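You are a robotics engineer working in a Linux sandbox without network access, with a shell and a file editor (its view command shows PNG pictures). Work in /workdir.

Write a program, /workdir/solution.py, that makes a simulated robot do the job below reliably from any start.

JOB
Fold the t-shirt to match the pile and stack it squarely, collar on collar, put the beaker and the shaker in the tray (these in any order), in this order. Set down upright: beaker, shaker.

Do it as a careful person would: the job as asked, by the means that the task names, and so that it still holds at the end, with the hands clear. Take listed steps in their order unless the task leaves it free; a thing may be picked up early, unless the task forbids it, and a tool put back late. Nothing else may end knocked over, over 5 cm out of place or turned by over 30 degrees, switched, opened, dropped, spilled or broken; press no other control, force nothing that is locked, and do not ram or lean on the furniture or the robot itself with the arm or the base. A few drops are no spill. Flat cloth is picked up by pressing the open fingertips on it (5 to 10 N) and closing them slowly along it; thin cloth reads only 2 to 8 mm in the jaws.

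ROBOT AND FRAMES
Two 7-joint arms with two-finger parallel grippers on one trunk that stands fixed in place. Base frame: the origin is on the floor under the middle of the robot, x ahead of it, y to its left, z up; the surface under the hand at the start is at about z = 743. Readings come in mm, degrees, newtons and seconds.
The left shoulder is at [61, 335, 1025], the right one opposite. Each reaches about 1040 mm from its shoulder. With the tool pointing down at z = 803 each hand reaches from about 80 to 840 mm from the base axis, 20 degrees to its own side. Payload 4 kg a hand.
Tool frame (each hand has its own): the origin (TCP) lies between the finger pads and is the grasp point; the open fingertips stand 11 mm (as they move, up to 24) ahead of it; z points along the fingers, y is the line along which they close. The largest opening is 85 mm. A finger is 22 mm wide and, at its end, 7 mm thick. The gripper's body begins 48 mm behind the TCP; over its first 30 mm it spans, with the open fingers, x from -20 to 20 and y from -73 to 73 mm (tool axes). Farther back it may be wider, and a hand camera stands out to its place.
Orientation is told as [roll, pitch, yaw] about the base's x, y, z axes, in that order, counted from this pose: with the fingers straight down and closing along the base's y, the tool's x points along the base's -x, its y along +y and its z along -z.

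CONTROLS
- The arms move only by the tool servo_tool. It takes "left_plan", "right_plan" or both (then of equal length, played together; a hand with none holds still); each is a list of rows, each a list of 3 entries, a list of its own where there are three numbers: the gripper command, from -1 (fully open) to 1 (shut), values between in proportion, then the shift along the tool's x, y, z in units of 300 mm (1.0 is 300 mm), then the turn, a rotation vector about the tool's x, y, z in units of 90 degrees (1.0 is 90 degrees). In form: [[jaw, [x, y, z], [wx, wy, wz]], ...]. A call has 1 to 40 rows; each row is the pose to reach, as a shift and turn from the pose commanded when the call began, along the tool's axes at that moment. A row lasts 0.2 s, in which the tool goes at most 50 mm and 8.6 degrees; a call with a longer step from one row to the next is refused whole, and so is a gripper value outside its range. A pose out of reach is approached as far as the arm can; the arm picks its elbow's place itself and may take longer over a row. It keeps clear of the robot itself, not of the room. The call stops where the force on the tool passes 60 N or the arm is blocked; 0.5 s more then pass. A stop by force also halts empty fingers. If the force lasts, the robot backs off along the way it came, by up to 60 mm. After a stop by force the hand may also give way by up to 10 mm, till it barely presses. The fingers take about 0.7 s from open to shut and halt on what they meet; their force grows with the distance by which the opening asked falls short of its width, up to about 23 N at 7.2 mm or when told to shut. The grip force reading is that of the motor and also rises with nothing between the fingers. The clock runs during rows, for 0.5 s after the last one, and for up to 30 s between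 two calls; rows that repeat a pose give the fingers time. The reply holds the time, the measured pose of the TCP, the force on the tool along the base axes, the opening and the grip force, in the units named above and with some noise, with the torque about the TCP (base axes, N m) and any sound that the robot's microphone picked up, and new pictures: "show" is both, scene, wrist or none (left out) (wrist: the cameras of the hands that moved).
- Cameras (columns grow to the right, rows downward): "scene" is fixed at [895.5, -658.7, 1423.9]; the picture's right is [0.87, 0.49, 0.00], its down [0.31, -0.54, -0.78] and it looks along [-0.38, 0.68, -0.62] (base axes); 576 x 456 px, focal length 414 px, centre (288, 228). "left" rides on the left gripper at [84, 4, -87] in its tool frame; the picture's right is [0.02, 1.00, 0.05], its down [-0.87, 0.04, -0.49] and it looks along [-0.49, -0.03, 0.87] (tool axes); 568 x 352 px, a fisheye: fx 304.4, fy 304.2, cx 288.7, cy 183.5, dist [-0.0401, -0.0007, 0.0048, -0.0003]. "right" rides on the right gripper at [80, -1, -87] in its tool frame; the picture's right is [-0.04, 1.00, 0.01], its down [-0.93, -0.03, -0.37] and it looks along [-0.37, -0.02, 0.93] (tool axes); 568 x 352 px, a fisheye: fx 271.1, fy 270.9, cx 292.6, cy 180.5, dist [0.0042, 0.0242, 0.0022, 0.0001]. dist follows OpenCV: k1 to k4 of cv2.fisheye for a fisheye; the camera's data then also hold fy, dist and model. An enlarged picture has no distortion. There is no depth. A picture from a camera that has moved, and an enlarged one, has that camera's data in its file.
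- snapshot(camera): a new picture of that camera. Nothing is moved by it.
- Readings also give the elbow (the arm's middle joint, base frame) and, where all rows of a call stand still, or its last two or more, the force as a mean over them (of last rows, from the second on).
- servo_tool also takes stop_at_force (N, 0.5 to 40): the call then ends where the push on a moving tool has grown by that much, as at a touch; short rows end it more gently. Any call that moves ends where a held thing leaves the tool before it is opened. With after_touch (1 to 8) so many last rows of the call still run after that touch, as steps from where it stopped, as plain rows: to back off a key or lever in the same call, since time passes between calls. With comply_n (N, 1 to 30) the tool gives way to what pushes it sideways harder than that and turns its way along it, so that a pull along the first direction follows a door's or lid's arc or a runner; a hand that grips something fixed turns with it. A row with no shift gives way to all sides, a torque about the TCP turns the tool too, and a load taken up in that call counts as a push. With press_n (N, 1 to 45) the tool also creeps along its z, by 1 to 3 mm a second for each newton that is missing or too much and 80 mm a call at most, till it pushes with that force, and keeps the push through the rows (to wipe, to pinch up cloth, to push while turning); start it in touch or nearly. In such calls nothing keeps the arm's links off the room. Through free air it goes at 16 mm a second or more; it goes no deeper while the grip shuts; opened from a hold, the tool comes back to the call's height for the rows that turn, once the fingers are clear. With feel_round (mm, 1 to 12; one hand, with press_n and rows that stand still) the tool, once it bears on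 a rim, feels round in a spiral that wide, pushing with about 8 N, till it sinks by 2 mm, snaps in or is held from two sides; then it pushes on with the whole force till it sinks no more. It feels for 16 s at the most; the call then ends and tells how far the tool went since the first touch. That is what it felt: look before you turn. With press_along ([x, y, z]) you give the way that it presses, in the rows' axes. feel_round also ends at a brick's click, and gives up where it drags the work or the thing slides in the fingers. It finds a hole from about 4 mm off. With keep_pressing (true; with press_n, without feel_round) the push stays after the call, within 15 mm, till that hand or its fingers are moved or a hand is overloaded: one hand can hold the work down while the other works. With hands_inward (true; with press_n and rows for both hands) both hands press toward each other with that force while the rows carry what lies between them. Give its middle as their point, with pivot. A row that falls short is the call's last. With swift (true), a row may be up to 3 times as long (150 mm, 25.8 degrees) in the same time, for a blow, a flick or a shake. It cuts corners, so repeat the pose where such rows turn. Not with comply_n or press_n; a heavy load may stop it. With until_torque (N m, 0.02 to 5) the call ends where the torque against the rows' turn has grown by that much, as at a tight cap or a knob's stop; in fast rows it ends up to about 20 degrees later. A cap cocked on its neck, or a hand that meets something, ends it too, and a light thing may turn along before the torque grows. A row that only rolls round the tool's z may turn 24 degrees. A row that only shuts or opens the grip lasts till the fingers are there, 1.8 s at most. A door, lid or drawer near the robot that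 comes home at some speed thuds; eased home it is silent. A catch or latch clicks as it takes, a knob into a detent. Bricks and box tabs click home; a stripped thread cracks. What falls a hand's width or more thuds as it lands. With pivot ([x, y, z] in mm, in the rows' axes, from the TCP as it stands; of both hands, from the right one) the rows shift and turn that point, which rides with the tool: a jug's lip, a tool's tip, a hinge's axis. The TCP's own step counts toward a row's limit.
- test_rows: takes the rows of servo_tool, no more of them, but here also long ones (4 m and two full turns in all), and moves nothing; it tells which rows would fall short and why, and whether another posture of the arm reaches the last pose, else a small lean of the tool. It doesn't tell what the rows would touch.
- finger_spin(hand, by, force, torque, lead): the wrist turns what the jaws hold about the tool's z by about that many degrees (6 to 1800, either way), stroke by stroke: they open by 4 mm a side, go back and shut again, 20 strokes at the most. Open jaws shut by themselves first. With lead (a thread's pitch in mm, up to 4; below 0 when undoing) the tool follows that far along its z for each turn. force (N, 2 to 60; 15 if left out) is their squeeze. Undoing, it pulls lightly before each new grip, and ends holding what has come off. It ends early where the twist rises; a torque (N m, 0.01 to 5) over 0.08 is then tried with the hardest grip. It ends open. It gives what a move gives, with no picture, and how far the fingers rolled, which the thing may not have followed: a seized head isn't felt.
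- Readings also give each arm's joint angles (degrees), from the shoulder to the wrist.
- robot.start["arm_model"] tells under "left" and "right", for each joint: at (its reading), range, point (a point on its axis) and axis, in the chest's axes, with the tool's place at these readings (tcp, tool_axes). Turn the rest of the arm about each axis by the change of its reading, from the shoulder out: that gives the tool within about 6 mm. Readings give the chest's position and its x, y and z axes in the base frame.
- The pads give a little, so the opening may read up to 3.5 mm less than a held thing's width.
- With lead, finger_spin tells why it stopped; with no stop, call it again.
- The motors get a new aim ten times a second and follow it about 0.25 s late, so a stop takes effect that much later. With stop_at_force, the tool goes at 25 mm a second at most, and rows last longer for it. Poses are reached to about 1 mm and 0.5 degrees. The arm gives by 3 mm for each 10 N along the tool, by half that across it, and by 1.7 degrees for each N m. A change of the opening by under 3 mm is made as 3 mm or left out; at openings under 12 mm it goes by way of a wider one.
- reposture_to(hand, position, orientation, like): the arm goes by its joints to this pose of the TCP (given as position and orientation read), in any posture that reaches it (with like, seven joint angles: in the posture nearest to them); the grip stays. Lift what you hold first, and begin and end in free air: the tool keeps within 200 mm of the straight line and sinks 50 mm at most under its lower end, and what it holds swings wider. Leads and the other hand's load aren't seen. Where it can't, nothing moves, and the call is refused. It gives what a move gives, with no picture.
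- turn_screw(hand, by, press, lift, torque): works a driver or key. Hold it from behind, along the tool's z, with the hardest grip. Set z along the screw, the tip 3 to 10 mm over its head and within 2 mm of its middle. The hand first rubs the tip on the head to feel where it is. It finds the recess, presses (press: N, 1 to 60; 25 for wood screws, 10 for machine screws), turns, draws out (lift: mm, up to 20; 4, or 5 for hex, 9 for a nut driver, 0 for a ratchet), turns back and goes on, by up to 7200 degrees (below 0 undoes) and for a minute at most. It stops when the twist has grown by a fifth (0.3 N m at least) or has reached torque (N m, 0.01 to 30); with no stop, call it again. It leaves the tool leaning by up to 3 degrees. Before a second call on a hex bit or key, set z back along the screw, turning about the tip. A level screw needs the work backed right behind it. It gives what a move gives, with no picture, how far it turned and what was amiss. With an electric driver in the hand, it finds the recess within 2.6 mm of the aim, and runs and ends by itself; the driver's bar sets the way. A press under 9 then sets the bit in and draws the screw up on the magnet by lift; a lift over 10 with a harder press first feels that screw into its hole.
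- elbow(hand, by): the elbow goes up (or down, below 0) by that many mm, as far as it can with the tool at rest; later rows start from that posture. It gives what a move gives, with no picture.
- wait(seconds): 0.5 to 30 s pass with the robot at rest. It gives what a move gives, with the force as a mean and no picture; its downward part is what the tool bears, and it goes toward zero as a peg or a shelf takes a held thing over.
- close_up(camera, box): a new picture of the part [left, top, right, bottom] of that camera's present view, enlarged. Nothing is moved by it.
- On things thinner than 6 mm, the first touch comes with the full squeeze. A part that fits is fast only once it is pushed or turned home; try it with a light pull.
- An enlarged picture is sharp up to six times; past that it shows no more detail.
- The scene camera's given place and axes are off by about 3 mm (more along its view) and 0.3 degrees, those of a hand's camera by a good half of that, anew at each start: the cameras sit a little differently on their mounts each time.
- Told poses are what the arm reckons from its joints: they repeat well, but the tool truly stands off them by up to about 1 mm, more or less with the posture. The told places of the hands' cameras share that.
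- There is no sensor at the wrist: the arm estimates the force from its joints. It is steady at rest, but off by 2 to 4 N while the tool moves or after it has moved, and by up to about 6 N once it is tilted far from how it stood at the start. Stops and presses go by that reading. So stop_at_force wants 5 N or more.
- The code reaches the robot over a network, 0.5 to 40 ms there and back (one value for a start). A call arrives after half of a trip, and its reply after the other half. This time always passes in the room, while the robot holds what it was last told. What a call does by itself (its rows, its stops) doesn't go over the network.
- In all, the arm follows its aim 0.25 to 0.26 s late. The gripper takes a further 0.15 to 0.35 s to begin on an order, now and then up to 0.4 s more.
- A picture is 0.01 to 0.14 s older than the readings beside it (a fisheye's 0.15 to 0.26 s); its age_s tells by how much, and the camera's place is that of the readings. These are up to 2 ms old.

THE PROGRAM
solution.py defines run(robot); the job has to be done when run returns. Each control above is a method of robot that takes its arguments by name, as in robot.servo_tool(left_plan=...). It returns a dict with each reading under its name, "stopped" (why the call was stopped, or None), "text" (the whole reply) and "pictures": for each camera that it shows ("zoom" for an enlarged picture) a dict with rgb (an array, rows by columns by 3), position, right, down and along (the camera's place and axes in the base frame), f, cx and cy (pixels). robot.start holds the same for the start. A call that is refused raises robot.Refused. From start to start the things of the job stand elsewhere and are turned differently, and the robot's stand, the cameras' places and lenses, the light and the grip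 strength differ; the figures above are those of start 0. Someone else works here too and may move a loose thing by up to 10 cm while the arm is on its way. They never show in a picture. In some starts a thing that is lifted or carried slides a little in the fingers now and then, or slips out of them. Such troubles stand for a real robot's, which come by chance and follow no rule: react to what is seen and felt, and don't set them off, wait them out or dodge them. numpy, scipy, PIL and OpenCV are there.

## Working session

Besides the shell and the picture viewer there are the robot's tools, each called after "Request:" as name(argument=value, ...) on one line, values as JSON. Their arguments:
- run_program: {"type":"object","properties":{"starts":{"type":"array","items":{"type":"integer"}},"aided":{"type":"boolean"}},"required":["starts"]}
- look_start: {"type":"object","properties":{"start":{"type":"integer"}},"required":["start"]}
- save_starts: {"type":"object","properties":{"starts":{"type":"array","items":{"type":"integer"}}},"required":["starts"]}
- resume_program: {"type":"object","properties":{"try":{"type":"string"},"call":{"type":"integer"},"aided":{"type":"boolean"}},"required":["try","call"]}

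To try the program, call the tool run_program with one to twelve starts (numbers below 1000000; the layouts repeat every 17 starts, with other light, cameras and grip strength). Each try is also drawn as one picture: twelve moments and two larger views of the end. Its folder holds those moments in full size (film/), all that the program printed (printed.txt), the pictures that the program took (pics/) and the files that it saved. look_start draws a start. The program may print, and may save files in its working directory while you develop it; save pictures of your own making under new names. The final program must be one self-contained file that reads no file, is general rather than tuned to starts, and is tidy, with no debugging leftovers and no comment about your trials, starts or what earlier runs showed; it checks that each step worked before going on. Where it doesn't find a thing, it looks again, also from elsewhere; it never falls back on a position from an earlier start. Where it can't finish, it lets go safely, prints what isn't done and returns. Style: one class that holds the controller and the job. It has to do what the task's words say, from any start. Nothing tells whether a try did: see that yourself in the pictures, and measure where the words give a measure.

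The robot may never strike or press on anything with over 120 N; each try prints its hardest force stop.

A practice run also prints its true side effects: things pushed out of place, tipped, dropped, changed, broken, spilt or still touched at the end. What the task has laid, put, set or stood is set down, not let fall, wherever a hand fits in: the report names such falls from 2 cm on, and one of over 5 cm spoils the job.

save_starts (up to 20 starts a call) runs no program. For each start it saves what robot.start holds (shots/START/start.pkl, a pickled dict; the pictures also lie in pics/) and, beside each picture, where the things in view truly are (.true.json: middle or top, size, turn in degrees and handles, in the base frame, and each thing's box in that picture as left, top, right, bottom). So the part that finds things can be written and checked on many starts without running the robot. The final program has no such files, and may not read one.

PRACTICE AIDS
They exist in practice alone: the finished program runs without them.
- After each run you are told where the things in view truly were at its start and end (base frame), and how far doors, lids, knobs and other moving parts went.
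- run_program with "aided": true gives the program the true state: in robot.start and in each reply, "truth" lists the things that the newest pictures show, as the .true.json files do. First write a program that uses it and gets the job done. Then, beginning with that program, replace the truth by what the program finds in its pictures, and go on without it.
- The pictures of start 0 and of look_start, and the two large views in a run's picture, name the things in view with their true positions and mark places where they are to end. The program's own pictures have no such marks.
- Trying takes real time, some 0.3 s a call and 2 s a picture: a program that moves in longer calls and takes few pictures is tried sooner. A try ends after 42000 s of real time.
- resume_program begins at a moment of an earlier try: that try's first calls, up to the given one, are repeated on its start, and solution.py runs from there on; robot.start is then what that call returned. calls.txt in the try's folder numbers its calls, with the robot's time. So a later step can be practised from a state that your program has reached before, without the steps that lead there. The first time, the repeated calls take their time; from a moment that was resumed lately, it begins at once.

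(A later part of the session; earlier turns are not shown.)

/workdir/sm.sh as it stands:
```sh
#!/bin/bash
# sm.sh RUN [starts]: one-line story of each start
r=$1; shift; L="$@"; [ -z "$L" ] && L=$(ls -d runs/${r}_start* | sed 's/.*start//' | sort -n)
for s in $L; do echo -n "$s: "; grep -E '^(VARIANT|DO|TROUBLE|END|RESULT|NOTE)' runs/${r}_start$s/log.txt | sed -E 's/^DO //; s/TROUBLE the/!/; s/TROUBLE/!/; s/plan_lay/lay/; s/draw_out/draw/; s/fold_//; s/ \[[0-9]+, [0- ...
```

```bash
cd /workdir && cat src/30_survey.py src/50_cloth.py
```

```text
    # ------------------------------------------------------------------ looking

    def look(self, hand, around=None, radius=0.0, level=0.0):
        """A view of the table by a hand's camera; enlarged if a place and its radius are given."""
        if not self.settled:
            self.rest()
        if around is None:
            picture = self.robot.snapshot(camera=hand)["pictures"][hand]
        else:
            ring = [[*(around + radius * heading(a)), self.table_z] for a in range(0, 360, 30)]
            camera = self.hand_camera(hand)
            columns, rows = project(camera, np.array(ring))
            height, width = camera["rgb"].shape[:2]
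            left, right = np.clip([columns.min(), columns.max()], [40, 100], [width - 100, width - 40])
            top, bottom = np.clip([rows.min(), rows.max()], [0, 60], [height - 60, height])
            box = [int(left), int(top), int(right), int(bottom)]
            picture = self.robot.close_up(camera=hand, box=box)["pictures"]["zoom"]
        tcp, axes = self.measured_frame(hand)
        hidden = np.zeros(picture["rgb"].shape[:2], np.uint8)
        for box in gripper_boxes(self.gap(hand)):
            pixels = np.stack(project(picture, tcp + box @ axes.T), -1)
            cv2.fillConvexPoly(hidden, cv2.convexHull(np.clip(pixels, -9999, 9999).astype(np.int32)), 1)
        hidden = cv2.dilate(hidden, np.ones((int(picture["f"] / 22),) * 2, np.uint8))
        return sort_colours(table_view(picture, self.table_z + level, hidden), self.table)

    def hand_camera(self, hand):
        """The data of a hand's camera at the hand's present pose."""
        tcp, axes = self.measured_frame(hand)
        camera = dict(self.robot.start["pictures"][hand])
        camera.update({key: axes @ vector for key, vector in self.mount[hand].items()})
        camera["position"] += tcp
        return camera

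    def on_table(self, points):
        """Distance beyond the table's near edge and place along it, growing to the left."""
        return (np.asarray(points)[..., :2] - self.origin) @ np.array([self.ahead, self.along]).T

    def spot(self, beyond, along):
        return self.origin + beyond * self.ahead + along * self.along

    def survey(self):
        """Find the table, its height and the things on it."""
        for hand in HANDS:
            self.reposture(hand, changed(self.home(hand), up=-60))
        self.go_home(*HANDS)
        views = [self.look(hand) for hand in HANDS]
        self.find_table(views)
        self.feel_table(views)
        self.go_home(*HANDS)
        self.find_table([self.look(hand) for hand in HANDS])
        self.take_stock()
        self.pile_height = self.feel(middle(self.places["pile"]), 75) - self.table_z
        self.find_pile()

    def find_table(self, views):
        """Fit the near edge and the ends of the table top."""
        left = GRID[..., 1] > 0
        bright = np.where(left, *[view["seen"] & (view["rgb"][..., 0] > 0.55) for view in views])
        parts = blobs(morph(bright, cv2.MORPH_OPEN, 8), 1e5)
        if not parts:
            raise Trouble("the table was not found")
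        top = max(parts, key=lambda part: (part & self.table).sum())
        columns = np.flatnonzero(top.any(0))
        edge = to_points(np.stack([top[:, columns].argmax(0), columns], -1))
        fits = []
        for angle in np.arange(-30, 30, 0.25):
            offsets = np.sort(edge @ heading(angle))
            counts = np.searchsorted(offsets, offsets + 8) - np.arange(len(offsets))
            fits.append((counts.max(), angle, offsets[counts.argmax()] + 4))
        _, angle, offset = max(fits)
        self.ahead = heading(angle)
        self.along = left_of(self.ahead)
        self.origin = np.array([offset / self.ahead[0], 0.0])
        beyond, along = np.moveaxis(self.on_table(GRID), -1, 0)
        self.ends = np.percentile(along[blobs(top & (beyond < 560), 0)[0]], [0.1, 99.9])
        self.table = (beyond > 0) & (beyond < DEPTH + 100) & (along > self.ends[0]) & (along < self.ends[1])

    def feel(self, place, height):
        """Lower the right fingertips from a height onto a place; returns where they touch."""
        above = self.within_reach("right", pose(place, self.table_z + height, self.azimuth("right", place)))
        self.travel(right=above)
        self.rest()
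        if not self.move(right=changed(above, up=-65), speed=12, stop_at_force=7):
            raise Trouble("no surface was felt")
        return self.at["right"][Z]

    def feel_table(self, views):
        """Touch a bare place of the table to learn its height."""
        room = clearance_map(~(self.table & views[0]["pale"] & views[1]["pale"]))
        room[np.linalg.norm(GRID - self.shoulder["right"][:2], axis=-1) > 690] = 0
        self.table_z = self.feel(to_points(np.unravel_index(room.argmax(), MAP_SHAPE)), 30)

    def take_stock(self):
        """Find the shirt, the pile, the tray and the two cups from above, from several places if need be."""
        sights = {}
        for shift in (0, 150 * self.ahead - 120 * self.along, 150 * self.ahead + 120 * self.along):
            self.go_home(*HANDS, shift=shift)
            for hand in HANDS:
                view = self.look(hand)
                for name, part in self.things_in(view).items():
                    sights.setdefault(name, []).append((view, part))
            by_the_tray = {name for name, place in self.cups.items()
                           if sample(clearance_map(self.places["tray"]), place) < 60}
            missing = {"pile", "tray", *CUPS} - set(sights) - by_the_tray
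            if not missing:
                break
        else:
            raise Trouble("not found: " + ", ".join(sorted(missing)))
        self.places = {}
        for name, seen in sights.items():
            if name in CUPS:
                view, part = max(seen, key=lambda sight: sight[1].sum())
                self.cups[name] = raised(view, middle(part), self.table_z, 25)
            else:
                self.places[name] = min(seen, key=lambda sight: distance(sight[0]["eye"][:2], middle(sight[1])))[1]

    def things_in(self, view):
        """The largest patch of each kind of thing in a view."""
        cloth = filled(morph(view["cloth"] & self.table, cv2.MORPH_CLOSE, 4))
        bare = ~cloth & (clearance_map(~self.table) > 14)
        if self.pile and cloth[self.pile["mask"]].mean() > 0.9:
            shade = sample(self.pile["mask"], raised(view, GRID, self.table_z, 1.7 * self.pile_height))
            apart = cloth & (clearance_map(hull(shade | self.pile["mask"])) > 12)
            found = [("pile", self.pile["mask"])] + [("shirt", part) for part in blobs(apart, 8000)]
        else:
            found = [("pile" if self.is_pile(view, part) else "shirt", part) for part in blobs(cloth, 8000)]
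        for part in blobs(filled(morph(view["brown"] & bare, cv2.MORPH_CLOSE, 8)), 150):
            found.append(("tray" if rectangle(outline(part))[3] > 72 else "shaker", part))
        found += [("beaker", part) for part in blobs(filled(morph(view["beaker"] & bare, cv2.MORPH_CLOSE, 8)), 400)]
        return dict(found[::-1])

    def is_pile(self, view, part):
        """The pile is the cloth that lies squarely with its print up, near where it was seen before."""
        if self.pile and distance(middle(part), self.pile["centre"]) > 170:
            return False
        _, _, length, width = rectangle(outline(part))
        printed = morph(hull(part), cv2.MORPH_ERODE, 35) & view["seen"] & ~view["cloth"]
        return hull(part).sum() * CELL ** 2 > 0.82 * length * width and printed.sum() > 0.04 * part.sum()

    def overhead(self, hand, place, height):
        """A pose from which a hand's camera sees a place of the table from above."""
        for drop in np.arange(0, height - 100, 30):
            for lean in (25, 35, 45, 55):
                for turn in (bearing(self.ahead), self.azimuth(hand, place)):
                    at = pose(place, self.table_z + height - drop, turn, lean, gap=OPEN)
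                    at[:2] -= (tool_axes(at) @ (self.mount[hand]["position"] - [0, 0, TIP]))[:2]
                    at[:2] -= heading(turn) * (height - drop) * np.tan(np.radians(max(lean - 35, 0)))
                    if self.ease(hand, at) > 2:
                        return at
        raise Trouble(f"the {hand} camera cannot look down on {np.rint(place)}")

    def see_folded(self, place, level, hand="right"):
        """The rectangle of folded shirts near a place, seen from straight above; its axis points to the collar."""
        for _ in range(2):
            self.travel(**{hand: self.overhead(hand, place, 300)})
            view = self.look(hand, place, 230, level)
            parts = blobs(filled(morph(view["cloth"], cv2.MORPH_OPEN, 4)), 15000)
            if not parts:
                raise Trouble("the folded shirts were not found")
            part = min(parts, key=lambda part: distance(middle(part), place))
            place, before = middle(part), place
            if distance(place, before) < 40:
                break
        centre, axis, length, width = rectangle(outline(part))
        printed = morph(hull(part), cv2.MORPH_ERODE, 26) & ~view["cloth"]
        if printed.any() and (middle(printed) - centre) @ axis > 0:
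            axis = -axis
        return {"centre": centre, "axis": axis, "length": length, "width": width, "mask": part,
                "printed": printed, "view": view}

    def find_pile(self):
        self.pile = self.see_folded(middle(self.places["pile"]), 0.4 * self.pile_height)
        self.places["pile"] = self.pile["mask"]

    def find_tray(self):
        """The tray's centre, long axis, length and width, seen from close above."""
        guess = middle(self.places["tray"])
        self.travel(right=self.overhead("right", guess, 260))
        view = self.look("right", guess, 220)
        for part in blobs(filled(morph(view["brown"] & self.table, cv2.MORPH_CLOSE, 8)), 4000):
            tray = rectangle(raised(view, outline(part), self.table_z, 14))
            if tray[3] > 72:
                self.places["tray"] = part
                return tray
        raise Trouble("the tray was not found")

    # ------------------------------------------------------------------ handling cloth

    def see_shirt(self, around, radius=350.0, hands=HANDS):
        """The shirt's patch on the table, from above."""
        for _ in range(3):
            self.travel(**{hand: self.overhead(hand, around + 150 * SIDE[hand] * self.along - 60 * self.ahead, 400)
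                           for hand in hands})
            views = [self.look(hand, around, radius, level=3) for hand in hands]
            seen = np.any([view["seen"] for view in views], axis=0)
            cloth = seen & np.all([view["cloth"] | ~view["seen"] for view in views], axis=0)
            cloth &= ~morph(self.pile["mask"], cv2.MORPH_DILATE, 12) & (self.on_table(GRID)[..., 1] < self.ends[1])
            parts = blobs(filled(morph(morph(cloth, cv2.MORPH_OPEN, 2), cv2.MORPH_CLOSE, 4)), 12000)
            if parts:
                self.places["shirt"], around = parts[0], middle(parts[0])
                if len(hands) == 1 or seen[morph(parts[0], cv2.MORPH_DILATE, 6)].all():
                    break
            radius += 100
        if not parts:
            raise Trouble("the shirt was not found")
        return {"mask": parts[0], "outline": outline(parts[0]), "views": views,
                "printed": morph(hull(parts[0]), cv2.MORPH_ERODE, 6) & ~cloth}

    def lane(self):
        """Where the free part of the table begins and ends, along the table."""
        return self.on_table(GRID[self.places["pile"] | self.places["tray"]])[:, 1].max() + 20, self.ends[1]

    def pinch(self, gap, **poses):
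        """Press the open fingertips on the cloth and close them; tells whether every hand got hold."""
        for hand in sorted(poses, key=lambda hand: -poses[hand][X]):
            self.approach(hand, poses[hand])
        self.travel(60, **{hand: self.above(hand, changed(at, gap=gap, up=60), 0) for hand, at in poses.items()})
        for gap, push in ((gap, 8), (gap + 14, 11)):
            empty = {hand: changed(at, gap=gap, up=7) for hand, at in poses.items() if not self.holds(hand)}
            if empty:
                self.move(speed=110, **{hand: [changed(at, up=25)] * (0 if self.at[hand][GAP] else 4) + [at]
                                        for hand, at in empty.items()})
                down = -unit(sum(tool_axes(at)[2] for at in empty.values()))
                self.play({hand: [changed(self.at[hand], gap=gap * share) for share in (1, 1, 1, 1, 0.5, 0)]
                           for hand in empty}, press_n=push, press_along=down.tolist())
            for hand in empty:
                self.at[hand][Z] -= 0.65 * push  # the arm's give
        return self.holds(*poses)

    def holds(self, *hands):
        return all(self.at[hand][GAP] == 0 and self.gap(hand) > 0.5 for hand in hands)

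    def let_go(self, rise=2.0, **strokes):
        """Open the fingers and stroke off over the edge that they held, which lays it flat."""
        self.set_gap(45, *strokes)
        paths = {}
        for hand, stroke in strokes.items():
            end = changed(self.at[hand], self.at[hand][:2] + stroke, up=rise)
            paths[hand] = [self.reaching(hand, end), self.above(hand, self.reaching(hand, changed(end, up=55)), 0)]
        self.move(speed=150, **paths)

    def reaching(self, hand, at):
        """The pose with its fingers tipped away from the shoulder as far as the arm's stretch demands."""
        way = heading(self.azimuth(hand, at) - at[TURN])
        for _ in range(10):
            if self.joints_for(hand, at)[1] < 12:
                at = at + [0, 0, 1.4 * abs(way[1]), 0, *(3 * way), 0]
        return at

    def follow(self, poses):
        """Lead the hands that hold the cloth through their poses; bring it back if it slips or catches."""
        done, last = 0, min(len(path) for path in poses.values()) - 1
        for skip in range(1, 4):
            stopped = self.move(740, 125, **{hand: path[min(done + skip, last):] for hand, path in poses.items()})
            misses = sum(np.linalg.norm(path[:, :3] - self.at[hand][:3], axis=1) for hand, path in poses.items())
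            if misses[-1] < 25:
                return
            done += misses[done:].argmin()
            if stopped or not self.holds(*poses):
                break
        self.move(740, 125, **{hand: [changed(at, up=10) for at in path[done::-1]] for hand, path in poses.items()})
        self.let_go(**dict.fromkeys(poses, 0))
        raise Trouble("the cloth slipped or caught")

    def carry_cloth(self, poses, stroke, gap=PINCH, rise=2.0, spread=0.0):
        """Pinch the cloth at the first poses, lead it through the others and stroke off, onward and apart."""
        if poses is None:
            raise Trouble("the hands cannot make that move with the cloth")
        if not self.pinch(gap, **{hand: path[0] for hand, path in poses.items()}):
            self.let_go(**dict.fromkeys(poses, 0))
            raise Trouble("the fingers missed the cloth")
        self.follow(poses)
        between = np.mean([path[-1, :2] for path in poses.values()], axis=0)
        self.let_go(rise, **{hand: stroke + spread * unit(path[-1, :2] - between) for hand, path in poses.items()})

    def swings(self, grips, facings, stations, final_facings, level=0.0):
        """Choices for carrying two places of an edge through stations of middle, height, bearing and width.

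        The facings are the edge's outward normals at those places, at the start and at the end.
        """
        line = bearing(grips[0] - grips[1]), distance(*grips)
        stations = [(np.mean(grips, axis=0), level + up, *line) for up in (0, 30)] + stations
        keys, choices = np.array([[*place, *rest] for place, *rest in stations]), []
        for order in permutations(HANDS):
            angles = wrap(keys[:, 3] - 90 * SIDE[order[0]])
            if np.abs(angles).max() > 120:
                continue
            rows, choice = resample(np.c_[keys[:, :3], angles, keys[:, 4]], 40), {}
            arm, progress = heading(rows[:, 3] + 90).T * rows[:, 4:] / 2, np.linspace(0, 1, len(rows))
            for hand, *ends in zip(order, facings, final_facings):
                slants = np.array([bearing(facing) for facing in ends]) - angles[[0, -1]]
                side = np.sign(np.prod(np.cos(np.radians(slants))))
                choice[hand] = np.c_[rows[:, :2] + SIDE[hand] * arm, rows[:, 2],
                                     rows[:, 3] + 90 + np.interp(progress, [0.1, 0.7], wrap(slants, 180)),
                                     np.interp(progress, [0.1, 0.9], [1, side])]
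            choices.append(choice)
        return choices
```

```bash
cd /workdir && cat src/55_spread.py src/60_fold.py
```

```text
    # ------------------------------------------------------------------ spreading the shirt

    def spread(self):
        """Work the shirt till it lies flat on its front, with its collar toward the robot."""
        around, held, lays = middle(self.places["shirt"]), [], 0
        for _ in range(16):
            shirt = self.see_shirt(around)
            match = match_shirt(shirt["mask"])
            if self.lies_ready(shirt, match, lays):
                return shirt, match
            try:
                around = self.lay_flat(shirt, match)
                lays += around is not None
                if around is None:
                    around, held = self.draw_out(shirt, match, held)
            except Trouble as trouble:
                self.report(trouble)
                around = middle(shirt["mask"])
        raise Trouble("the shirt would not lie flat")

    def lies_ready(self, shirt, match, lays):
        """Whether the shirt lies on its front in the place for folding; each lay so far allows its sleeves more."""
        neck, angle = match["neck"], match["angle"]
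        missing = sample(clearance_map(shirt["mask"]), neck + turned(EDGE, angle))
        extra = cKDTree(np.vstack([EDGE, FABRIC])).query(turned(shirt["outline"] - neck, -angle))[0]
        allowed = np.interp(np.abs(EDGE[:, 1]), (80, 150, 200), (16, 20 + 2 * lays, min(30 + 8 * lays, 62)))
        return ((missing < allowed).all() and extra.max() < 24 + 2 * lays and not self.face_up(shirt, match)
                and abs(wrap(angle - bearing(self.ahead))) < 14
                and 10 < self.on_table(shirt["outline"])[:, 0].min() < 100)

    def face_up(self, shirt, match):
        """Whether the print shows where the chest lies."""
        return sample(shirt["printed"], match["fabric"][ON_CHEST]).mean() > 0.28

    def free_point(self, shirt, match, wishes, side):
        """The first of several points of the shirt's edge, on one side, that lies free on the table, or None."""
        points = (edge_point(shirt, match, np.multiply(wish, (1, side))) for wish in wishes)
        return next((point for point in points if point and sample(clearance_map(~self.table), point[1]) > 8), None)

    def lay_flat(self, shirt, match):
        """Lift the shirt by its shoulders or its hem and lay it out; returns where, or None.

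        The hem is preferred while the neck is turned over. If the arms cannot bring the shirt onto its
        front at once, it is laid another way for a second go.
        """
        down = (-1) ** (round(match["folds"][len(EDGE):][ON_CHEST].mean()) + self.face_up(shirt, match))
        holds = [(np.outer([1, 0.85, 0.7], self.SHOULDER), -15, 65), (HEM - [(0, 30), (0, 55)], 35, 25)]
        for wishes, onward, apart in holds[::1 if match["shows"][ON_NECK].mean() > 0.4 else -1]:
            points = [self.free_point(shirt, match, wishes, side) for side in (1, -1)]
            if None in points:
                continue
            for turn, mirror in ((0, down), (90, down), (90, -down), (0, -down), (180, down), (180, -down)):
                poses, around, trail = self.plan_lay(match, points, bearing(self.ahead) + turn, mirror)
                if poses:
                    self.carry_cloth(poses, -onward * trail, spread=apart)
                    return around
        return None

    def plan_lay(self, match, points, angle, mirror):
        """Poses that lift the shirt by two points of its edge and lay it with its hem toward a bearing.

        Also gives the shirt's new middle and the way that it trails from the hands.
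        """
        keys, places, normals = map(np.array, zip(*points))
        flat = turned(np.vstack([EDGE[keys] - (BITE + PINCH / 2) * EDGE_NORMALS[keys], EDGE]) * [1, mirror], angle)
        beyond, along = self.on_table(flat).T
        flat += (40 - beyond.min()) * self.ahead + max(self.lane()[0] + 20 - along.min(), -along.mean()) * self.along
        end, line = flat[:2].mean(0), flat[0] - flat[1]
        trail = unit(left_of(line)) * np.sign((flat.mean(0) - end) @ left_of(line))
        length, width = ((flat - end) @ trail).max(), np.linalg.norm(line) - 2
        start = end + (length + 50) * trail
        stations = [((match["fabric"].mean(0) + start) / 2, 0.75 * length, bearing(places[0] - places[1]), width),
                    (start, length + 40, bearing(line), width), (end, 6, bearing(line), width)]
        facings = turned(EDGE_NORMALS[keys] * [1, mirror], angle)
        return self.steer_hands(self.swings(places - BITE * normals, normals, stations, facings)), flat.mean(0), trail

    def choose_tip(self, shirt, match, shunned):
        """A corner of the shirt that lies free, or else a tip of its outline away from the shunned places."""
        border = shirt["outline"][sample(clearance_map(~self.table), shirt["outline"]) > 12]
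        bulk = sample(cv2.GaussianBlur(np.float32(shirt["mask"]), (0, 0), 30 / CELL), border)
        merit = np.linalg.norm(border - middle(shirt["mask"]) + self.chance.normal(0, 15, 2), axis=1) - 600 * bulk
        for place in shunned:
            merit -= 300 * (np.linalg.norm(border - place, axis=1) < 150)
        for wish in (CUFF - 12, HEM - (0, 16)):
            for corner in filter(None, (self.free_point(shirt, match, [wish], side) for side in (1, -1))):
                merit += 600 * (np.linalg.norm(border - corner[1], axis=1) < 25)
        return border[merit.argmax()]

    def bite_at(self, shirt, tip):
        """Where to pinch a tip of the outline, and the bearing of the edge there."""
        inward = unit(middle(shirt["mask"] & (np.linalg.norm(GRID - tip, axis=-1) < 35)) - tip)
        return tip + 1.4 * BITE * inward, bearing(inward) + 90

    def draw_out(self, shirt, match, shunned):
        """Hang the shirt from a tip and trail it along the table, which brings out its farthest corner.

        Returns where it then lies, and places not to hang it from next: they may hold two layers together.
        """
        first, last = self.lane()
        end = min(last - 70, max(first + 60, -230) + 720)
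        start, end = self.spot(200, max(first + 60, end - 720)), self.spot(200, end)
        grip, edge = self.bite_at(shirt, self.choose_tip(shirt, match, shunned))
        across = edge + wrap(bearing(self.ahead) - edge, 180)
        path = resample([(*grip, 0, edge, 1), (*grip, 60, edge, 1), (*(middle(shirt["mask"]) + start) / 2, 450, across, 1),
                         (*start, 530, across, 1), (*end, 20, across, 1)], 45)
        self.go_home("right")
        poses = self.steer_hands([{"left": path}])
        if poses is None or not self.pinch(PINCH + 4, left=poses["left"][0]):
            self.let_go(left=0)
            return middle(shirt["mask"]), [grip]
        self.follow(poses)
        around = self.open_out(end)
        return around, [self.at[hand][:2] for hand in HANDS[:1 + len(shunned) % 2]]

    def open_out(self, held):
        """Take the trailing corner with the right hand too, stretch the shirt and lay it out; returns where."""
        shirt = self.see_shirt(held - 280 * self.along, hands=["right"])
        tail = shirt["outline"][np.linalg.norm(shirt["outline"] - held, axis=1).argmax()]
        grip, edge = self.bite_at(shirt, tail)
        poses = self.steer_hands([{"right": np.array([(*grip, up, edge, 1) for up in (0, 30, 60)])}])
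        if distance(grip, held) < 280 or not poses or not self.pinch(PINCH + 4, right=poses["right"][0]):
            self.let_go(left=50 * self.along, right=0)
            return middle(shirt["mask"])
        centre, width = max(self.lane()[0] + 330, 0), distance(grip, held) - 25

        def pair(beyond, height):
            return {hand: self.within_reach(hand, pose(self.spot(beyond, centre + SIDE[hand] * width / 2),
                                                       self.table_z + height, bearing(self.ahead), height / 12))
                    for hand in HANDS}

        self.move(spin=70, **{hand: [changed(self.at[hand], up=45), at] for hand, at in pair(300, 420).items()})
        slack_pull = self.force("right") - self.force("left")
        for _ in range(6):
            width += 20
            self.move(**pair(300, 420))
            pull = (self.force("right") - self.force("left") - slack_pull)[:2] @ self.along / 2
            if pull > 2.5 or width > distance(HEM, CUFF * (1, -1)) - 25 or not self.holds(*HANDS):
                break
        width -= 10
        stations = [pair(520, 400), pair(310, 205), pair(100, 7)]
        self.move(spin=70, **{hand: [station[hand] for station in stations] for hand in HANDS})
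        if not self.arrived("left", stations[-1]["left"]):
            self.move(**stations[-1])
        self.let_go(**{hand: 45 * SIDE[hand] * self.along for hand in HANDS})
        return self.spot(230, centre)

    # ------------------------------------------------------------------ folding and stacking

    def fold_sides(self, shirt, match):
        """Turn both sleeves and sides onto the back, till the shirt is as wide as the pile; returns that strip."""
        neck, angle, half = match["neck"], match["angle"], self.pile["width"] / 2
        for _ in range(6):
            border = turned(shirt["outline"] - neck, -angle)
            side = max((1, -1), key=lambda side: np.sum(side * border[:, 1] > half + 25))
            folds = [neck + turned(fold * (1, side), angle) for fold in self.side_folds(border * [1, side], half)]
            if not folds:
                return self.checked_strip(shirt, neck, angle)
            across = side * heading(angle + 90)
            try:
                self.fold_over(folds, across)
                neck = neck + 0.4 * PINCH * across  # closing fingers draw the cloth toward them
            except Trouble as trouble:
                self.report(trouble)
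            shirt = self.see_shirt(middle(shirt["mask"]), 320)
            border, normals = ring(shirt["outline"], 6)
            neck, angle = settle_guess(cKDTree(border), normals, neck, angle)
            if sample(shirt["mask"], neck + turned(FABRIC[np.abs(FABRIC[:, 1]) < half - 30], angle)).mean() < 0.92:
                break
        raise Trouble("the shirt's sides did not fold straight")

    def side_folds(self, border, half):
        """Where to pinch the sleeve and the hem that stand out on the left of a border, and where to crease them."""
        sleeve = border[(border[:, 0] > SHOULDER[0] + 20) & (border[:, 0] < CUFF[0] + 15)]
        skirt = border[border[:, 0] > 0.75 * HEM[0]]
        skirt = skirt[np.abs(skirt[:, 0] - skirt[skirt.sum(1).argmax(), 0] + 20) < 4]
        folds = []
        for part, allowance in ((sleeve, 13), (skirt, 9)):
            (place, tip), opposite = part[part[:, 1].argmax()], -part[:, 1].min()
            wanted = half + (0.7 * (half - 2 - opposite) if abs(opposite - half) < 30 else 0)
            if tip > wanted + 24:
                folds.append(np.array([(place, tip - BITE), (place, wanted + allowance)]))
        return folds

    def checked_strip(self, shirt, neck, angle):
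        """The rectangle of the shirt with its sides folded, if it fits the pile and has the neck in its middle."""
        strip = squared(shirt["mask"], angle)
        if (abs(strip["width"] - self.pile["width"]) > 22 or strip["length"] < 0.95 * HEM[0] or strip["fill"] < 0.82
                or abs((neck - strip["centre"]) @ left_of(strip["axis"])) > 22):
            raise Trouble("the folded sides do not match the pile")
        return strip

    def fold_over(self, folds, across):
        """Pinch one or two places of a side and lead each in an arc over its crease."""
        arc, paths = np.linspace(0, np.pi, 13), []
        for grip, crease in folds:
            arm = distance(grip, crease)
            heights = 0.85 * arm * np.abs(np.sin(arc)) ** 1.5 + (self.WIPE + arm / 16) * arc / np.pi
            paths.append(np.c_[crease + np.outer(arm * np.cos(arc), across), heights,
                               np.full(len(arc), bearing(across) + 90), np.cos(arc)])
        poses = self.steer_hands([dict(zip(order, paths)) for order in permutations(HANDS)])
        self.carry_cloth(poses, -42 * across, rise=5)

    def end_grips(self, mask, axis, bite):
        """Two places to pinch side by side, that far inside the end of a folded shirt that an axis points from."""
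        border = turned(outline(mask), -bearing(axis))
        end = border[np.abs(border[:, 0] - border[:, 0].min() - 50) < 15, 1]
        ends = [(border[np.abs(border[:, 1] - side) < 8, 0], side)
                for side in (end.max() + end.min() + np.array([SPAN, -SPAN])) / 2]
        ends = [(rim[rim < border[:, 0].min() + 50], side) for rim, side in ends]
        if not all(len(rim) for rim, _ in ends):
            raise Trouble("the folded shirt is too narrow")
        return turned([(np.median(rim) + bite, side) for rim, side in ends], bearing(axis))

    def fold_across(self, strip):
        """Bring the hem over onto the shoulders; returns the folded shirt, with its axis from collar to fold."""
        centre, axis, length, gap = strip["centre"], strip["axis"], strip["length"], PINCH + 8
        grips = self.end_grips(strip["mask"], -axis, gap / 2 - 3)
        way = centre + (1.5 * gap + self.STAIR - length / 2) * axis - grips.mean(0)
        arm, line = np.linalg.norm(way) / 2, (bearing(mirrored(grips[0] - grips[1], 0, axis)), distance(*grips))
        stations = [(grips.mean(0) + share * way, height, *line)
                    for share, height in ((0.25, 0.65 * arm), (0.5, 0.85 * arm), (0.75, 0.55 * arm), (1, 16))]
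        poses = self.steer_hands(self.swings(grips, [axis] * 2, stations, [-axis] * 2))
        self.carry_cloth(poses, -50 * axis, gap, rise=4)
        return squared(self.see_shirt(centre - length / 4 * axis, 220)["mask"], bearing(axis))

    def stack(self, folded):
        """Lift the folded shirt by its shoulders and hem, and draw it onto the pile with its front up."""
        pile, axis, length, gap = self.pile, folded["axis"], folded["length"], self.DEEP
        grips = self.end_grips(folded["mask"], axis, gap / 2 - 2)
        held = turned(grips - folded["centre"], -bearing(axis)) + [gap / 2, 0]
        goals = pile["centre"] + turned(held * [-1, 1], bearing(pile["axis"]))
        end, hanging = goals.mean(0), length / 2 - held[:, 0].mean()
        top, line = self.pile_height + 12, (bearing(goals[0] - goals[1]), distance(*goals))
        stations = [(grips.mean(0) + share * hanging * axis, height, bearing(grips[0] - grips[1]), line[1])
                    for share, height in ((0.3, 0.65 * hanging), (0.6, top + hanging + 25))]
        stations += [(end - back * pile["axis"], top + height, *line)
                     for back, height in ((hanging + 35, hanging + 25), (hanging + 35, hanging), (40, 25), (0, 0))]
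        poses = self.steer_hands(self.swings(grips, [-axis] * 2, stations, [pile["axis"]] * 2))
        self.carry_cloth(poses, (gap + 15) * pile["axis"], gap, rise=6)

    def fold_and_stack(self):
        folded = self.fold_across(self.fold_sides(*self.spread()))
        if max(abs(folded[size] - self.pile[size]) for size in ("length", "width")) > 24 or folded["fill"] < 0.85:
            raise Trouble("the folded shirt does not match the pile")
        self.go_home("left")
        self.find_pile()
        self.stack(folded)
        self.go_home("left")
        self.see_folded(self.pile["centre"], self.pile_height + 10)
        del self.places["shirt"]

    # ------------------------------------------------------------------ the job

    def report(self, trouble):
        print(f"Trying again: {trouble}.")

    def persist(self, step, tries):
        """Do a step; when it goes wrong, let go, look at everything afresh and try it again."""
        for attempt in range(tries):
            try:
                if attempt:
                    self.set_gap(OPEN, *HANDS)
                    self.take_stock()
                    for name in CUPS:
                        self.stand_up(name)
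                step()
                return True
            except (Trouble, self.robot.Refused) as trouble:
                self.report(trouble)
        return False
```

```bash
cd /workdir && cat base.py e6.py dbg.py build.py ed.py; ./sm.sh 017
```

```text
class Base(Job):
    def report(s,t): log('TROUBLE',t)
    def measure_cup(s,view,name):
        c=Job.measure_cup(s,view,name); t=s.robot.truth.get(name)
        if t: log('CUP',name,c and (I(c[0]-t['centre'][:2]),I(2*c[1]-t['size'][0])),t['tilt'])
        return c
    def cup_top(s,h,name):
        r=Job.cup_top(s,h,name); t=s.robot.truth.get(name); log('TOP',s.robot.n,name,r is not None and t and I(r-t['centre'][:2]),t and t['tilt']); return r
    def see_lying(s,h,name):
        r=Job.see_lying(s,h,name); t=s.robot.truth.get(name); log('LYING',s.robot.n,name,r and round(r),t and (I(s.cups[name]-t['centre'][:2]),t['tilt'],t['yaw'],I(t['centre']))); return r
    def tray_below(s,h):
        r=Job.tray_below(s,h); log('TRAY',s.robot.n,r); return r
    def keep(s,rgb,mask,printed,lines=()):
        t=s.robot.truth.get('teal t-shirt'); m=t['own_corners']+[t['neck']] if t else []
        save_map(f'map{s.robot.n:03}',rgb*1.15,m,lines)
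        np.savez_compressed(f'see{s.robot.n:03}.npz',mask=mask,printed=printed,truth=m,frame=[s.origin,s.ahead,s.lane()],z=s.table_z)
    def see_shirt(s,*a,**k):
        r=Job.see_shirt(s,*a,**k); v=r['views']
        use=v[0]['seen']&(((GRID-middle(r['mask']))@s.along>0)|~v[-1]['seen'])
        s.keep(np.where(use[...,None],v[0]['rgb'],v[-1]['rgb']),r['mask'],r['printed'])
        log('SEE',s.robot.n,'area',r['mask'].sum()*4,'rect',I(rectangle(r['outline'])[2:]))
        return r
    def see_folded(s,place,level,*a,**k):
        r=Job.see_folded(s,place,level,*a,**k)
        if _sys._getframe(1).f_code.co_name!='find_pile': s.keep(r['view']['rgb'],r['mask'],r['printed'],[outline(s.pile['mask'])])
        log('FOLDED',s.robot.n,I(r['centre']),round(bearing(r['axis']),1),I([r['length'],r['width']]),round(r['mask'].sum()*4/r['length']/r['width'],3))
        return r
    def let_go(s,*a,**k):
        if _sys._getframe(1).f_code.co_name=='carry_cloth':
            for h in k: s.robot.snapshot(camera=h)
        return Job.let_go(s,*a,**k)
    def judge(s):
        c,a=s.pile['centre'],bearing(s.pile['axis'])
        try:
            s.travel(right=s.within_reach('right',pose(c+turned((-40,190),a),s.table_z+110,a-80,75,gap=OPEN)))
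            s.look('right',c,170); s.move(right=changed(s.at['right'],up=100)); s.approach('right',pose(c,0,gap=OPEN))
        except Exception as e: log('no side view',e)
        t,p=s.robot.truth.get('teal t-shirt'),s.robot.truth.get('folded teal t-shirt')
        if t: log('RESULT',I(turned(np.array(t['corners']+[t['neck']])[:,:2]-s.true_pile['centre'][:2],-s.true_pile['yaw']-90)),'top',t['top_z']-s.true_pile['foot_top_z'][1])
    def survey(s):
        Job.survey(s); s.true_pile=s.robot.truth.get('folded teal t-shirt')
    def stack(s,f):
        log('DO stack',s.robot.n,I([f['length'],f['width'],100*f['fill']]),round(bearing(f['axis'])-bearing(s.ahead),1)); return Job.stack(s,f)
def _trace(name):
    def wrapped(s,*a,**k):
        log('DO',name,s.robot.n,*[round(x['score'],2) for x in a if isinstance(x,dict) and 'score' in x],*(['S' if EDGE[a[1][0][0]][0]<200 else 'H',round(a[2]-bearing(s.ahead)),a[3]] if name=='plan_lay' else []))
        return getattr(Job,name)(s,*a,**k)
    setattr(Base,name,wrapped)
for _n in ('plan_lay','draw_out','fold_sides','fold_over','fold_across','fill_tray'): _trace(_n)
class Dev(Base):
    def main(s):
        s.survey()
        T=s.robot.truth;p=T['folded teal t-shirt']
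        s.rng=np.random.default_rng(int(abs(p['centre'][0]*1000+p['centre'][1])))
        c=lambda *a:a[s.rng.integers(len(a))]
        s.WIPE=c(5,8); s.DEEP=c(48,58); s.STAIR=c(2,12); k=c(160,174); s.SHOULDER=np.array([52+(k-160)*0.636,k])
        log('VARIANT',s.WIPE,s.DEEP,s.STAIR,k)
        s.persist(s.clear_the_table,4)
        s.persist(s.fold_and_stack,2)
        s.judge()
        s.persist(s.fill_tray,4); s.go_home(*HANDS)
    def lies_ready(s,shirt,b,lays):
        neck,angle=b['neck'],b['angle'];m=shirt['mask']
        missing = sample(clearance_map(m), neck + turned(EDGE, angle))
        extra = cKDTree(np.vstack([EDGE, FABRIC])).query(turned(outline(m) - neck, -angle))[0]
        if m.sum()*4>115000: log('NOTE',I([missing[np.abs(EDGE[:, 1]) < 80].max(),missing[np.abs(EDGE[:, 1]) < 160].max(),missing.max(),extra.max(),wrap(angle-bearing(s.ahead))]))
        r=Base.lies_ready(s,shirt,b,lays)
        if not r and _time.time()-_T0>2700: raise Exception('time')
        return r


# ---------------------------------------------------------------- debug harness
import time as _time, pickle as _pickle, traceback as _tb, sys as _sys
np.set_printoptions(precision=1, suppress=True, linewidth=200)
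_LOG = open('log.txt', 'w', buffering=1)
_T0 = _time.time()
def log(*a): print(*a, file=_LOG)
def I(v): return str(np.rint(np.asarray(v, float)).astype(int).tolist()).replace(' ', '')
class Spy:
    def __init__(s, robot):
        s.r = robot; s.start = robot.start; s.Refused = robot.Refused; s.n = 0; s.truth = {}; s.job = None
        s.take(robot.start); s.meta = []
    def take(s, r):
        for t in r.get('truth') or []:
            if t['name'] == 'tray' and 'top' not in t: continue
            if t['name'].startswith('folded') and t['name'] in s.truth and t['centre'][2] < s.truth[t['name']]['centre'][2] - 8: continue
            s.truth[t['name']] = t
    def __getattr__(s, name):
        def call(**kw):
            f = _sys._getframe(1); who = []
            while f and len(who) < 3:
                if f.f_code.co_name not in ('play', 'move', 'wrapped') and not f.f_code.co_name.startswith('<'): who.append(f.f_code.co_name)
                f = f.f_back
            try: r = getattr(s.r, name)(**kw)
            except s.Refused as e:
                log('  REFUSED', name, who, str(e)[:300]); raise
            s.n += 1; s.take(r)
            o = f'#{s.n} {name[:5]} {"<".join(who)} w{_time.time()-_T0:.0f}'
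            if 'left_position' in r:
                o += f' t{r["time"]}'
                old = s.job.reading; s.job.reading = r
                for h in HANDS:
                    if h + '_plan' in kw or kw.get('hand') == h or name == 'wait':
                        m = s.job.measured_pose(h)
                        o += f' {h[0].upper()}{I(m[:2])} h{m[2]-s.job.table_z:.1f} {I(m[3:6])} g{m[6]} F{s.job.force(h)} j{I(r[h+"_joint angles"])}'
                s.job.reading = old
                if r['stopped']: o += ' STOP ' + str(r['stopped'])[:200]
                for k in r:
                    if 'sound' in k or 'heard' in k: o += f' {k}:{r[k]}'
            log(o)
            sh = [t for t in r.get('truth') or [] if t['name'] == 'teal t-shirt']
            if r.get('pictures'):
                s.meta.append(dict(n=s.n, who=who, camera=kw.get('camera'), at={h: s.job.at[h].copy() for h in HANDS}, z=s.job.table_z, shirt=sh[0] if sh else None))
                _pickle.dump(s.meta, open('meta.pkl', 'wb'))
            if sh:
                o = f'      shirt {I(sh[0]["own_corners"])} neck{I(sh[0]["neck"])} open{sh[0]["lies_open"]} top{sh[0]["top_z"]-s.job.table_z:.0f}'
                if o != s.__dict__.get('lastsh'): log(o)
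                s.lastsh = o
            return r
        return call
def save_map(name, rgb, marks=(), lines=()):
    im = np.ascontiguousarray(np.clip(rgb * 200, 0, 255).astype(np.uint8))
    for k, L in enumerate(lines):
        cv2.polylines(im, [np.rint(to_cells(L)[:, ::-1]).astype(np.int32)], True, [(255, 0, 0), (0, 0, 255), (255, 0, 255)][k % 3], 1)
    for k, p in enumerate(marks):
        cv2.circle(im, tuple(int(c) for c in to_cells(p)[::-1]), 4, [(255, 0, 0), (255, 255, 0), (255, 0, 255), (0, 0, 255)][k % 4], -1)
    cv2.imwrite(name + '.jpg', im[::-1, ::-1, ::-1], [cv2.IMWRITE_JPEG_QUALITY, 93])
def run(robot):
    spy = Spy(robot); spy.resumed = None
    if robot.start.get('time', 1) != 0 or 'arm_model' not in robot.start:
        st = dict(robot.wait(seconds=0.5)); spy.resumed = st['time']; log('RESUMED', st['time'])
        st['arm_model'] = _MODEL; st['pictures'] = {h: robot.snapshot(camera=h)['pictures'][h] for h in HANDS}
        spy.start = st
    job = Dev(spy); spy.job = job
    try: job.main()
    except Exception:
        log(_tb.format_exc()); print(_tb.format_exc()[-100:])
    log('END', f'w{_time.time()-_T0:.0f} cpu{_time.process_time():.0f}')
import sys,glob
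s=''.join(open(f).read() for f in sorted(glob.glob('src/*.py')))
if len(sys.argv)>1:
    if '\ndef run(robot)' in s: s=s[:s.index('\ndef run(robot)')]
    import pickle; s+='\n_MODEL = '+repr(pickle.load(open('shots/3/start.pkl','rb'))['arm_model'])+'\n'
    s+=open('dbg.py').read()+''.join(open(f).read() for f in sys.argv[1:])
compile(s,'solution.py','exec')
open('solution.py','w').write(s)
import re,glob
def rep(f,a,b):
    f=glob.glob(f'/workdir/src/{f}*.py')[0] if not f.endswith('.py') else '/workdir/'+f
    s=open(f).read(); assert s.count(a)==1,(s.count(a),a); open(f,'w').write(s.replace(a,b))
def put(name,text):
    """replace the function or method of that name in src by text"""
    for f in sorted(glob.glob('/workdir/src/*.py')):
        s=open(f).read(); m=re.search(r'^( *)def '+name+r'\(.*\n(?:(?:\1 +.*)?\n)*',s,re.M)
        if m:
            open(f,'w').write(s[:m.start()]+(text.strip('\n')+('\n\n' if m.group(1) else '\n\n\n') if text else '')+s[m.end():]); return
    raise Exception(name)
0: V 5 58 2 160;draw 103 -0.0;lay 127 0.34 S 0 -1;NOTE [20,28,28,13,2];lay 142 0.65 S 0 1;NOTE [8,16,26,9,0];sides 156 0.74;over 156;! right hand does not get to its place;over 175;! right hand does not get to its place;over 190;! right hand does not get to its place;over 205;! right hand does not get to its place;over 220;! right hand does not get to its place;over 235;! right hand does not get to its place;! shirt's sides did not fold straight;NOTE [8,15,24,8,-1];sides 267 0.75;over 267;! right hand does not get to its place;over 283;! right hand does not get to its place;over 298;! right hand does not get to its place;over 317;! right hand does not get to its place;over 332;! right hand does not get to its place;over 351;! right hand does not get to its place;! shirt's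 sides did not fold straight;RESULT [[34,614],[7,210],[333,227],[355,524],[-57,424]] top ;fill_tray 372;END w1722;
1: V 8 58 12 160;draw 73 -0.02;lay 98 0.37 H 0 1;NOTE [7,7,38,8,-1];lay 112 0.75 S 0 1;NOTE [6,8,17,14,-2];sides 126 0.86;over 126;! right hand does not get to its place;over 145;! right hand does not get to its place;over 161;! right hand does not get to its place;over 177;! right hand does not get to its place;over 193;! right hand does not get to its place;over 209;! right hand does not get to its place;! shirt's sides did not fold straight;NOTE [7,7,14,12,-2];sides 242 0.89;over 242;! right hand does not get to its place;over 258;! right hand does not get to its place;over 274;! right hand does not get to its place;over 290;! right hand does not get to its place;over 306;! right hand does not get to its place;over 322;! right hand does not get to its place;! shirt's sides did not fold straight;RESULT [[-11,583],[0,146],[334,223],[335,520],[-84,388]] top;fill_tray 343;END w1735;
2: V 8 48 2 174;draw 74 0.01;lay 99 0.5 S 0 -1;NOTE [90,90,90,21,6];lay 115 0.52 H 0 1;NOTE [4,17,30,10,-3];sides 130 0.79;over 130;over 144;over 158;! folded sides do not match the pile;draw 188 0.27;lay 213 0.45 H 0 1;NOTE [32,47,84,19,-3];lay 227 0.42 H 0 1;NOTE [13,17,48,8,1];END w2802;
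3: V 8 58 2 160;draw 79 -0.02;lay 104 0.44 H 0 1;NOTE [4,11,29,8,0];sides 118 0.78;over 118;! left hand does not get to its place;over 139;! left hand does not get to its place;over 160;! left hand does not get to its place;over 178;! left hand does not get to its place;over 196;! left hand does not get to its place;over 217;! left hand does not get to its place;! shirt's sides did not fold straight;NOTE [4,12,30,10,0];lay 253 0.78 S 0 1;NOTE [6,8,30,8,2];sides 267 0.84;over 267;over 284;across 298;stack 318 [227,200,91] 0.7;RESULT [[-104,84],[-115,-87],[84,-94],[92,98],[73,10]] top 4;fill_tray 337;END w2280;
5: V 8 58 2 174;draw 111 0.05;lay 137 0.46 H 0 1;NOTE [3,7,37,9,2];sides 151 0.73;over 151;over 165;across 180;! folded shirt does not match the pile;draw 213 0.18;! cloth slipped or caught;draw 226 0.18;lay 251 0.37 H 0 1;draw 265 0.38;END w2998;
8: V 5 48 2 174;draw 81 0.02;draw 110 0.26;draw 135 0.3;draw 159 0.11;draw 185 0.14;lay 211 0.5 H 0 -1;lay 211 0.5 H 90 -1;NOTE [30,45,48,11,93];END w2894;
9: V 5 48 12 174;draw 73 -0.01;draw 98 0.18;draw 124 0.23;lay 149 0.44 H 0 1;NOTE [31,38,75,18,-2];lay 164 0.44 S 0 1;NOTE [18,18,20,8,1];lay 178 0.83 S 0 1;NOTE [12,14,16,14,4];sides 192 0.84;over 192;over 206;over 220;across 232;stack 251 [231,195,93] -10.9;RESULT [[-108,-82],[82,-97],[83,85],[-84,109],[79,-14]] top ;fill_tray 272;END w3703;
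11: V 5 48 2 160;draw 109 -0.01;lay 135 0.42 S 0 -1;NOTE [17,34,74,15,4];lay 151 0.55 S 0 1;NOTE [13,22,62,17,3];lay 165 0.59 S 0 1;NOTE [11,26,26,17,2];sides 179 0.74;over 179;over 193;over 207;! folded sides do not match the pile;draw 236 0.34;lay 261 0.46 S 0 1;NOTE [24,24,82,8,-7];END w2722;
12: V 8 58 2 160;draw 93 -0.05;lay 120 0.31 S 0 -1;NOTE [50,58,58,10,4];lay 136 0.4 S 0 1;NOTE [46,59,59,17,-3];lay 150 0.43 S 0 1;NOTE [44,56,56,12,2];lay 164 0.48 S 0 1;NOTE [41,47,47,19,1];lay 178 0.58 S 0 1;NOTE [36,42,42,19,5];lay 192 0.6 S 0 1;NOTE [17,20,32,19,-3];lay 206 0.57 H 0 1;NOTE [13,16,21,11,-1];sides 220 0.73;over 220;! right hand does not get to its place;over 239;! right hand does not get to its place;over 258;! right hand does not get to its place;over 277;! right hand does not get to its place;over 296;! right hand does not get to its place;over 315;! right hand does not get to its place;! shirt's sides did not fold straight;NOTE [10,13,26,17,-3];sides 351 0.71;over 351;! right hand does not get to its place;over 370;! right hand does not get to its place;over 389;! right hand does not get to its place;over 408;! right hand does not get to its place;over 427;! right hand does not get to its place;over 446;! right hand does not get to its place;! shirt's sides did not fold straight;RESULT [[1,574],[-14,190],[335,205],[344,509],[-76,383]] top;fill_tray 470;END w3018;
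13: V 8 58 12 160;draw 79 0.0;lay 105 0.45 H 0 1;NOTE [6,13,70,8,2];lay 120 0.6 S 0 1;NOTE [6,8,40,14,2];sides 134 0.81;over 134;over 160;across 174;stack 194 [234,200,92] -0.7;RESULT [[-104,98],[-109,-100],[81,-95],[95,95],[78,12]] top ;fill_tray 215;END w2382;
15: V 8 48 12 160;draw 91 -0.01;draw 116 0.34;lay 140 0.49 S 0 1;lay 140 0.49 S 90 1;NOTE [6,10,22,12,87];lay 155 0.86 S 0 1;! cloth slipped or caught;NOTE [44,70,129,17,109];lay 168 0.46 S 0 1;NOTE [70,70,71,20,-9];lay 184 0.52 H 0 1;NOTE [3,4,63,9,-2];lay 198 0.73 S 0 1;NOTE [4,6,48,14,3];sides 212 0.84;over 212;over 226;across 241;stack 260 [251,208,90] -9.3;RESULT [[-118,-15],[86,-76],[106,125],[-123,131],[111,20]] t;fill_tray 279;END w3344;
16: V 5 48 12 174;draw 95 0.02;lay 120 0.45 H 0 1;NOTE [3,8,27,9,0];sides 134 0.75;over 134;! left hand does not get to its place;over 152;over 166;across 180;stack 200 [242,205,92] 6.8;RESULT [[-91,71],[-128,-101],[88,-91],[84,86],[85,-39]] top ;fill_tray 221;END w2027;
```

```bash
cd /workdir && awk '/^DO fold_over 156/,/^DO fold_over 175/' runs/017_start0/log.txt | cut -c1-330 | head -50
```

```text
DO fold_over 156
#157 repos reposture<approach<pinch w1409 t329.7 L[743,268] h169.6 [1,0,0] g85.1 F[-0.8 -0.1 -0.1] j[5,62,0,23,0,95,-6]
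  REFUSED reposture_to ['reposture', 'approach', 'pinch'] it found no way there; nothing moved
#158 repos reposture<approach<pinch w1411 t331.8 R[500,232] h169.4 [11,30,0] g85.1 F[2.9 0.6 0.3] j[62,46,0,64,30,53,-66]
#159 servo travel<pinch<carry_cloth w1413 t335.9 L[759,266] h60.0 [1,0,0] g25.9 F[ 0.2 -0.5 -1.6] j[-6,77,-66,29,62,90,-22] R[497,317] h96.1 [11,30,0] g25.9 F[ 3.6 -1.3  1. ] j[66,62,0,45,28,58,-67]
#160 wait rest<travel<pinch w1414 t336.9 L[759,266] h60.3 [1,0,0] g25.9 F[ 0.2 -0.5 -1.7] j[-6,76,-66,29,62,90,-22] R[497,317] h96.3 [11,30,0] g25.9 F[ 3.6 -1.3  1. ] j[66,62,0,45,28,58,-67]
#161 servo travel<pinch<carry_cloth w1414 t337.6 R[497,318] h94.2 [11,30,0] g25.9 F[ 2.8 -1.2  1.5] j[66,62,0,45,28,58,-67]
#162 servo travel<pinch<carry_cloth w1415 t339.3 R[497,318] h132.1 [11,30,0] g25.9 F[ 1.8 -0.7  0.5] j[66,61,0,42,28,62,-64]
  REFUSED reposture_to ['reposture', 'approach', 'travel'] it found no way there; nothing moved
#163 repos reposture<approach<travel w1416 t341.1 R[500,231] h169.6 [11,30,0] g25.9 F[ 2.  -0.2  1.4] j[62,46,0,65,29,52,-65]
#164 servo travel<pinch<carry_cloth w1417 t342.2 R[499,316] h95.9 [11,30,0] g25.9 F[ 1.6 -1.3  1.2] j[66,63,2,44,28,58,-67]
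#165 servo travel<pinch<carry_cloth w1418 t343.1 R[499,316] h136.6 [11,30,0] g25.9 F[0.7 0.2 1.4] j[66,60,1,41,27,63,-64]
  REFUSED reposture_to ['reposture', 'approach', 'travel'] it found no way there; nothing moved
#166 repos reposture<approach<travel w1419 t344.9 R[500,231] h169.7 [11,30,0] g25.9 F[ 2.7 -0.1  2.9] j[63,46,2,65,28,52,-66]
#167 servo travel<pinch<carry_cloth w1419 t346.0 R[497,318] h94.4 [11,30,0] g25.9 F[ 2.5 -0.6  2.6] j[67,62,2,44,27,58,-66]
TROUBLE the right hand does not get to its place
#168 servo travel<see_shirt<see_shirt w1421 t347.8 L[752,266] h128.9 [1,0,0] g25.9 F[ 1.  -0.4 -1.6] j[-4,72,-65,24,60,97,-19] R[497,318] h150.1 [11,30,0] g25.9 F[3.3 0.6 1.4] j[66,60,1,40,26,64,-62]
#169 wait rest<travel<see_shirt w1421 t348.8 L[752,266] h129.0 [1,0,0] g25.9 F[ 0.9 -0.4 -1.6] j[-4,72,-65,24,60,97,-19] R[497,318] h149.8 [11,30,0] g25.9 F[3.2 0.5 1.6] j[66,60,1,40,26,64,-62]
#170 servo travel<see_shirt<see_shirt w1423 t351.5 L[492,280] h399.6 [1,25,0] g85.1 F[-1.8  0.9 -0.9] j[-62,27,-109,91,44,80,-47]
#171 servo travel<see_shirt<see_shirt w1424 t354.1 R[501,-25] h400.2 [2,25,0] g85.1 F[ 1.2 -0.2  0.6] j[44,16,-1,72,18,75,-45]
#172 repos reposture<travel<see_shirt w1427 t359.6 L[492,280] h400.0 [1,25,0] g85.1 F[-0.9 -0.9 -0.2] j[7,-2,-3,92,5,66,-12]
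#173 wait rest<look<see_shirt w1428 t360.6 L[493,280] h399.8 [1,25,0] g85.1 F[-0.9 -0.9 -0.2] j[7,-2,-3,92,5,66,-12] R[501,-25] h400.2 [2,25,0] g85.1 F[2.4 0.2 1.3] j[44,16,-1,72,18,75,-45]
#174 close look<see_shirt<see_shirt w1429
#175 close look<see_shirt<see_shirt w1429
SEE 175 area 139444 rect [458,431]
DO fold_over 175
```

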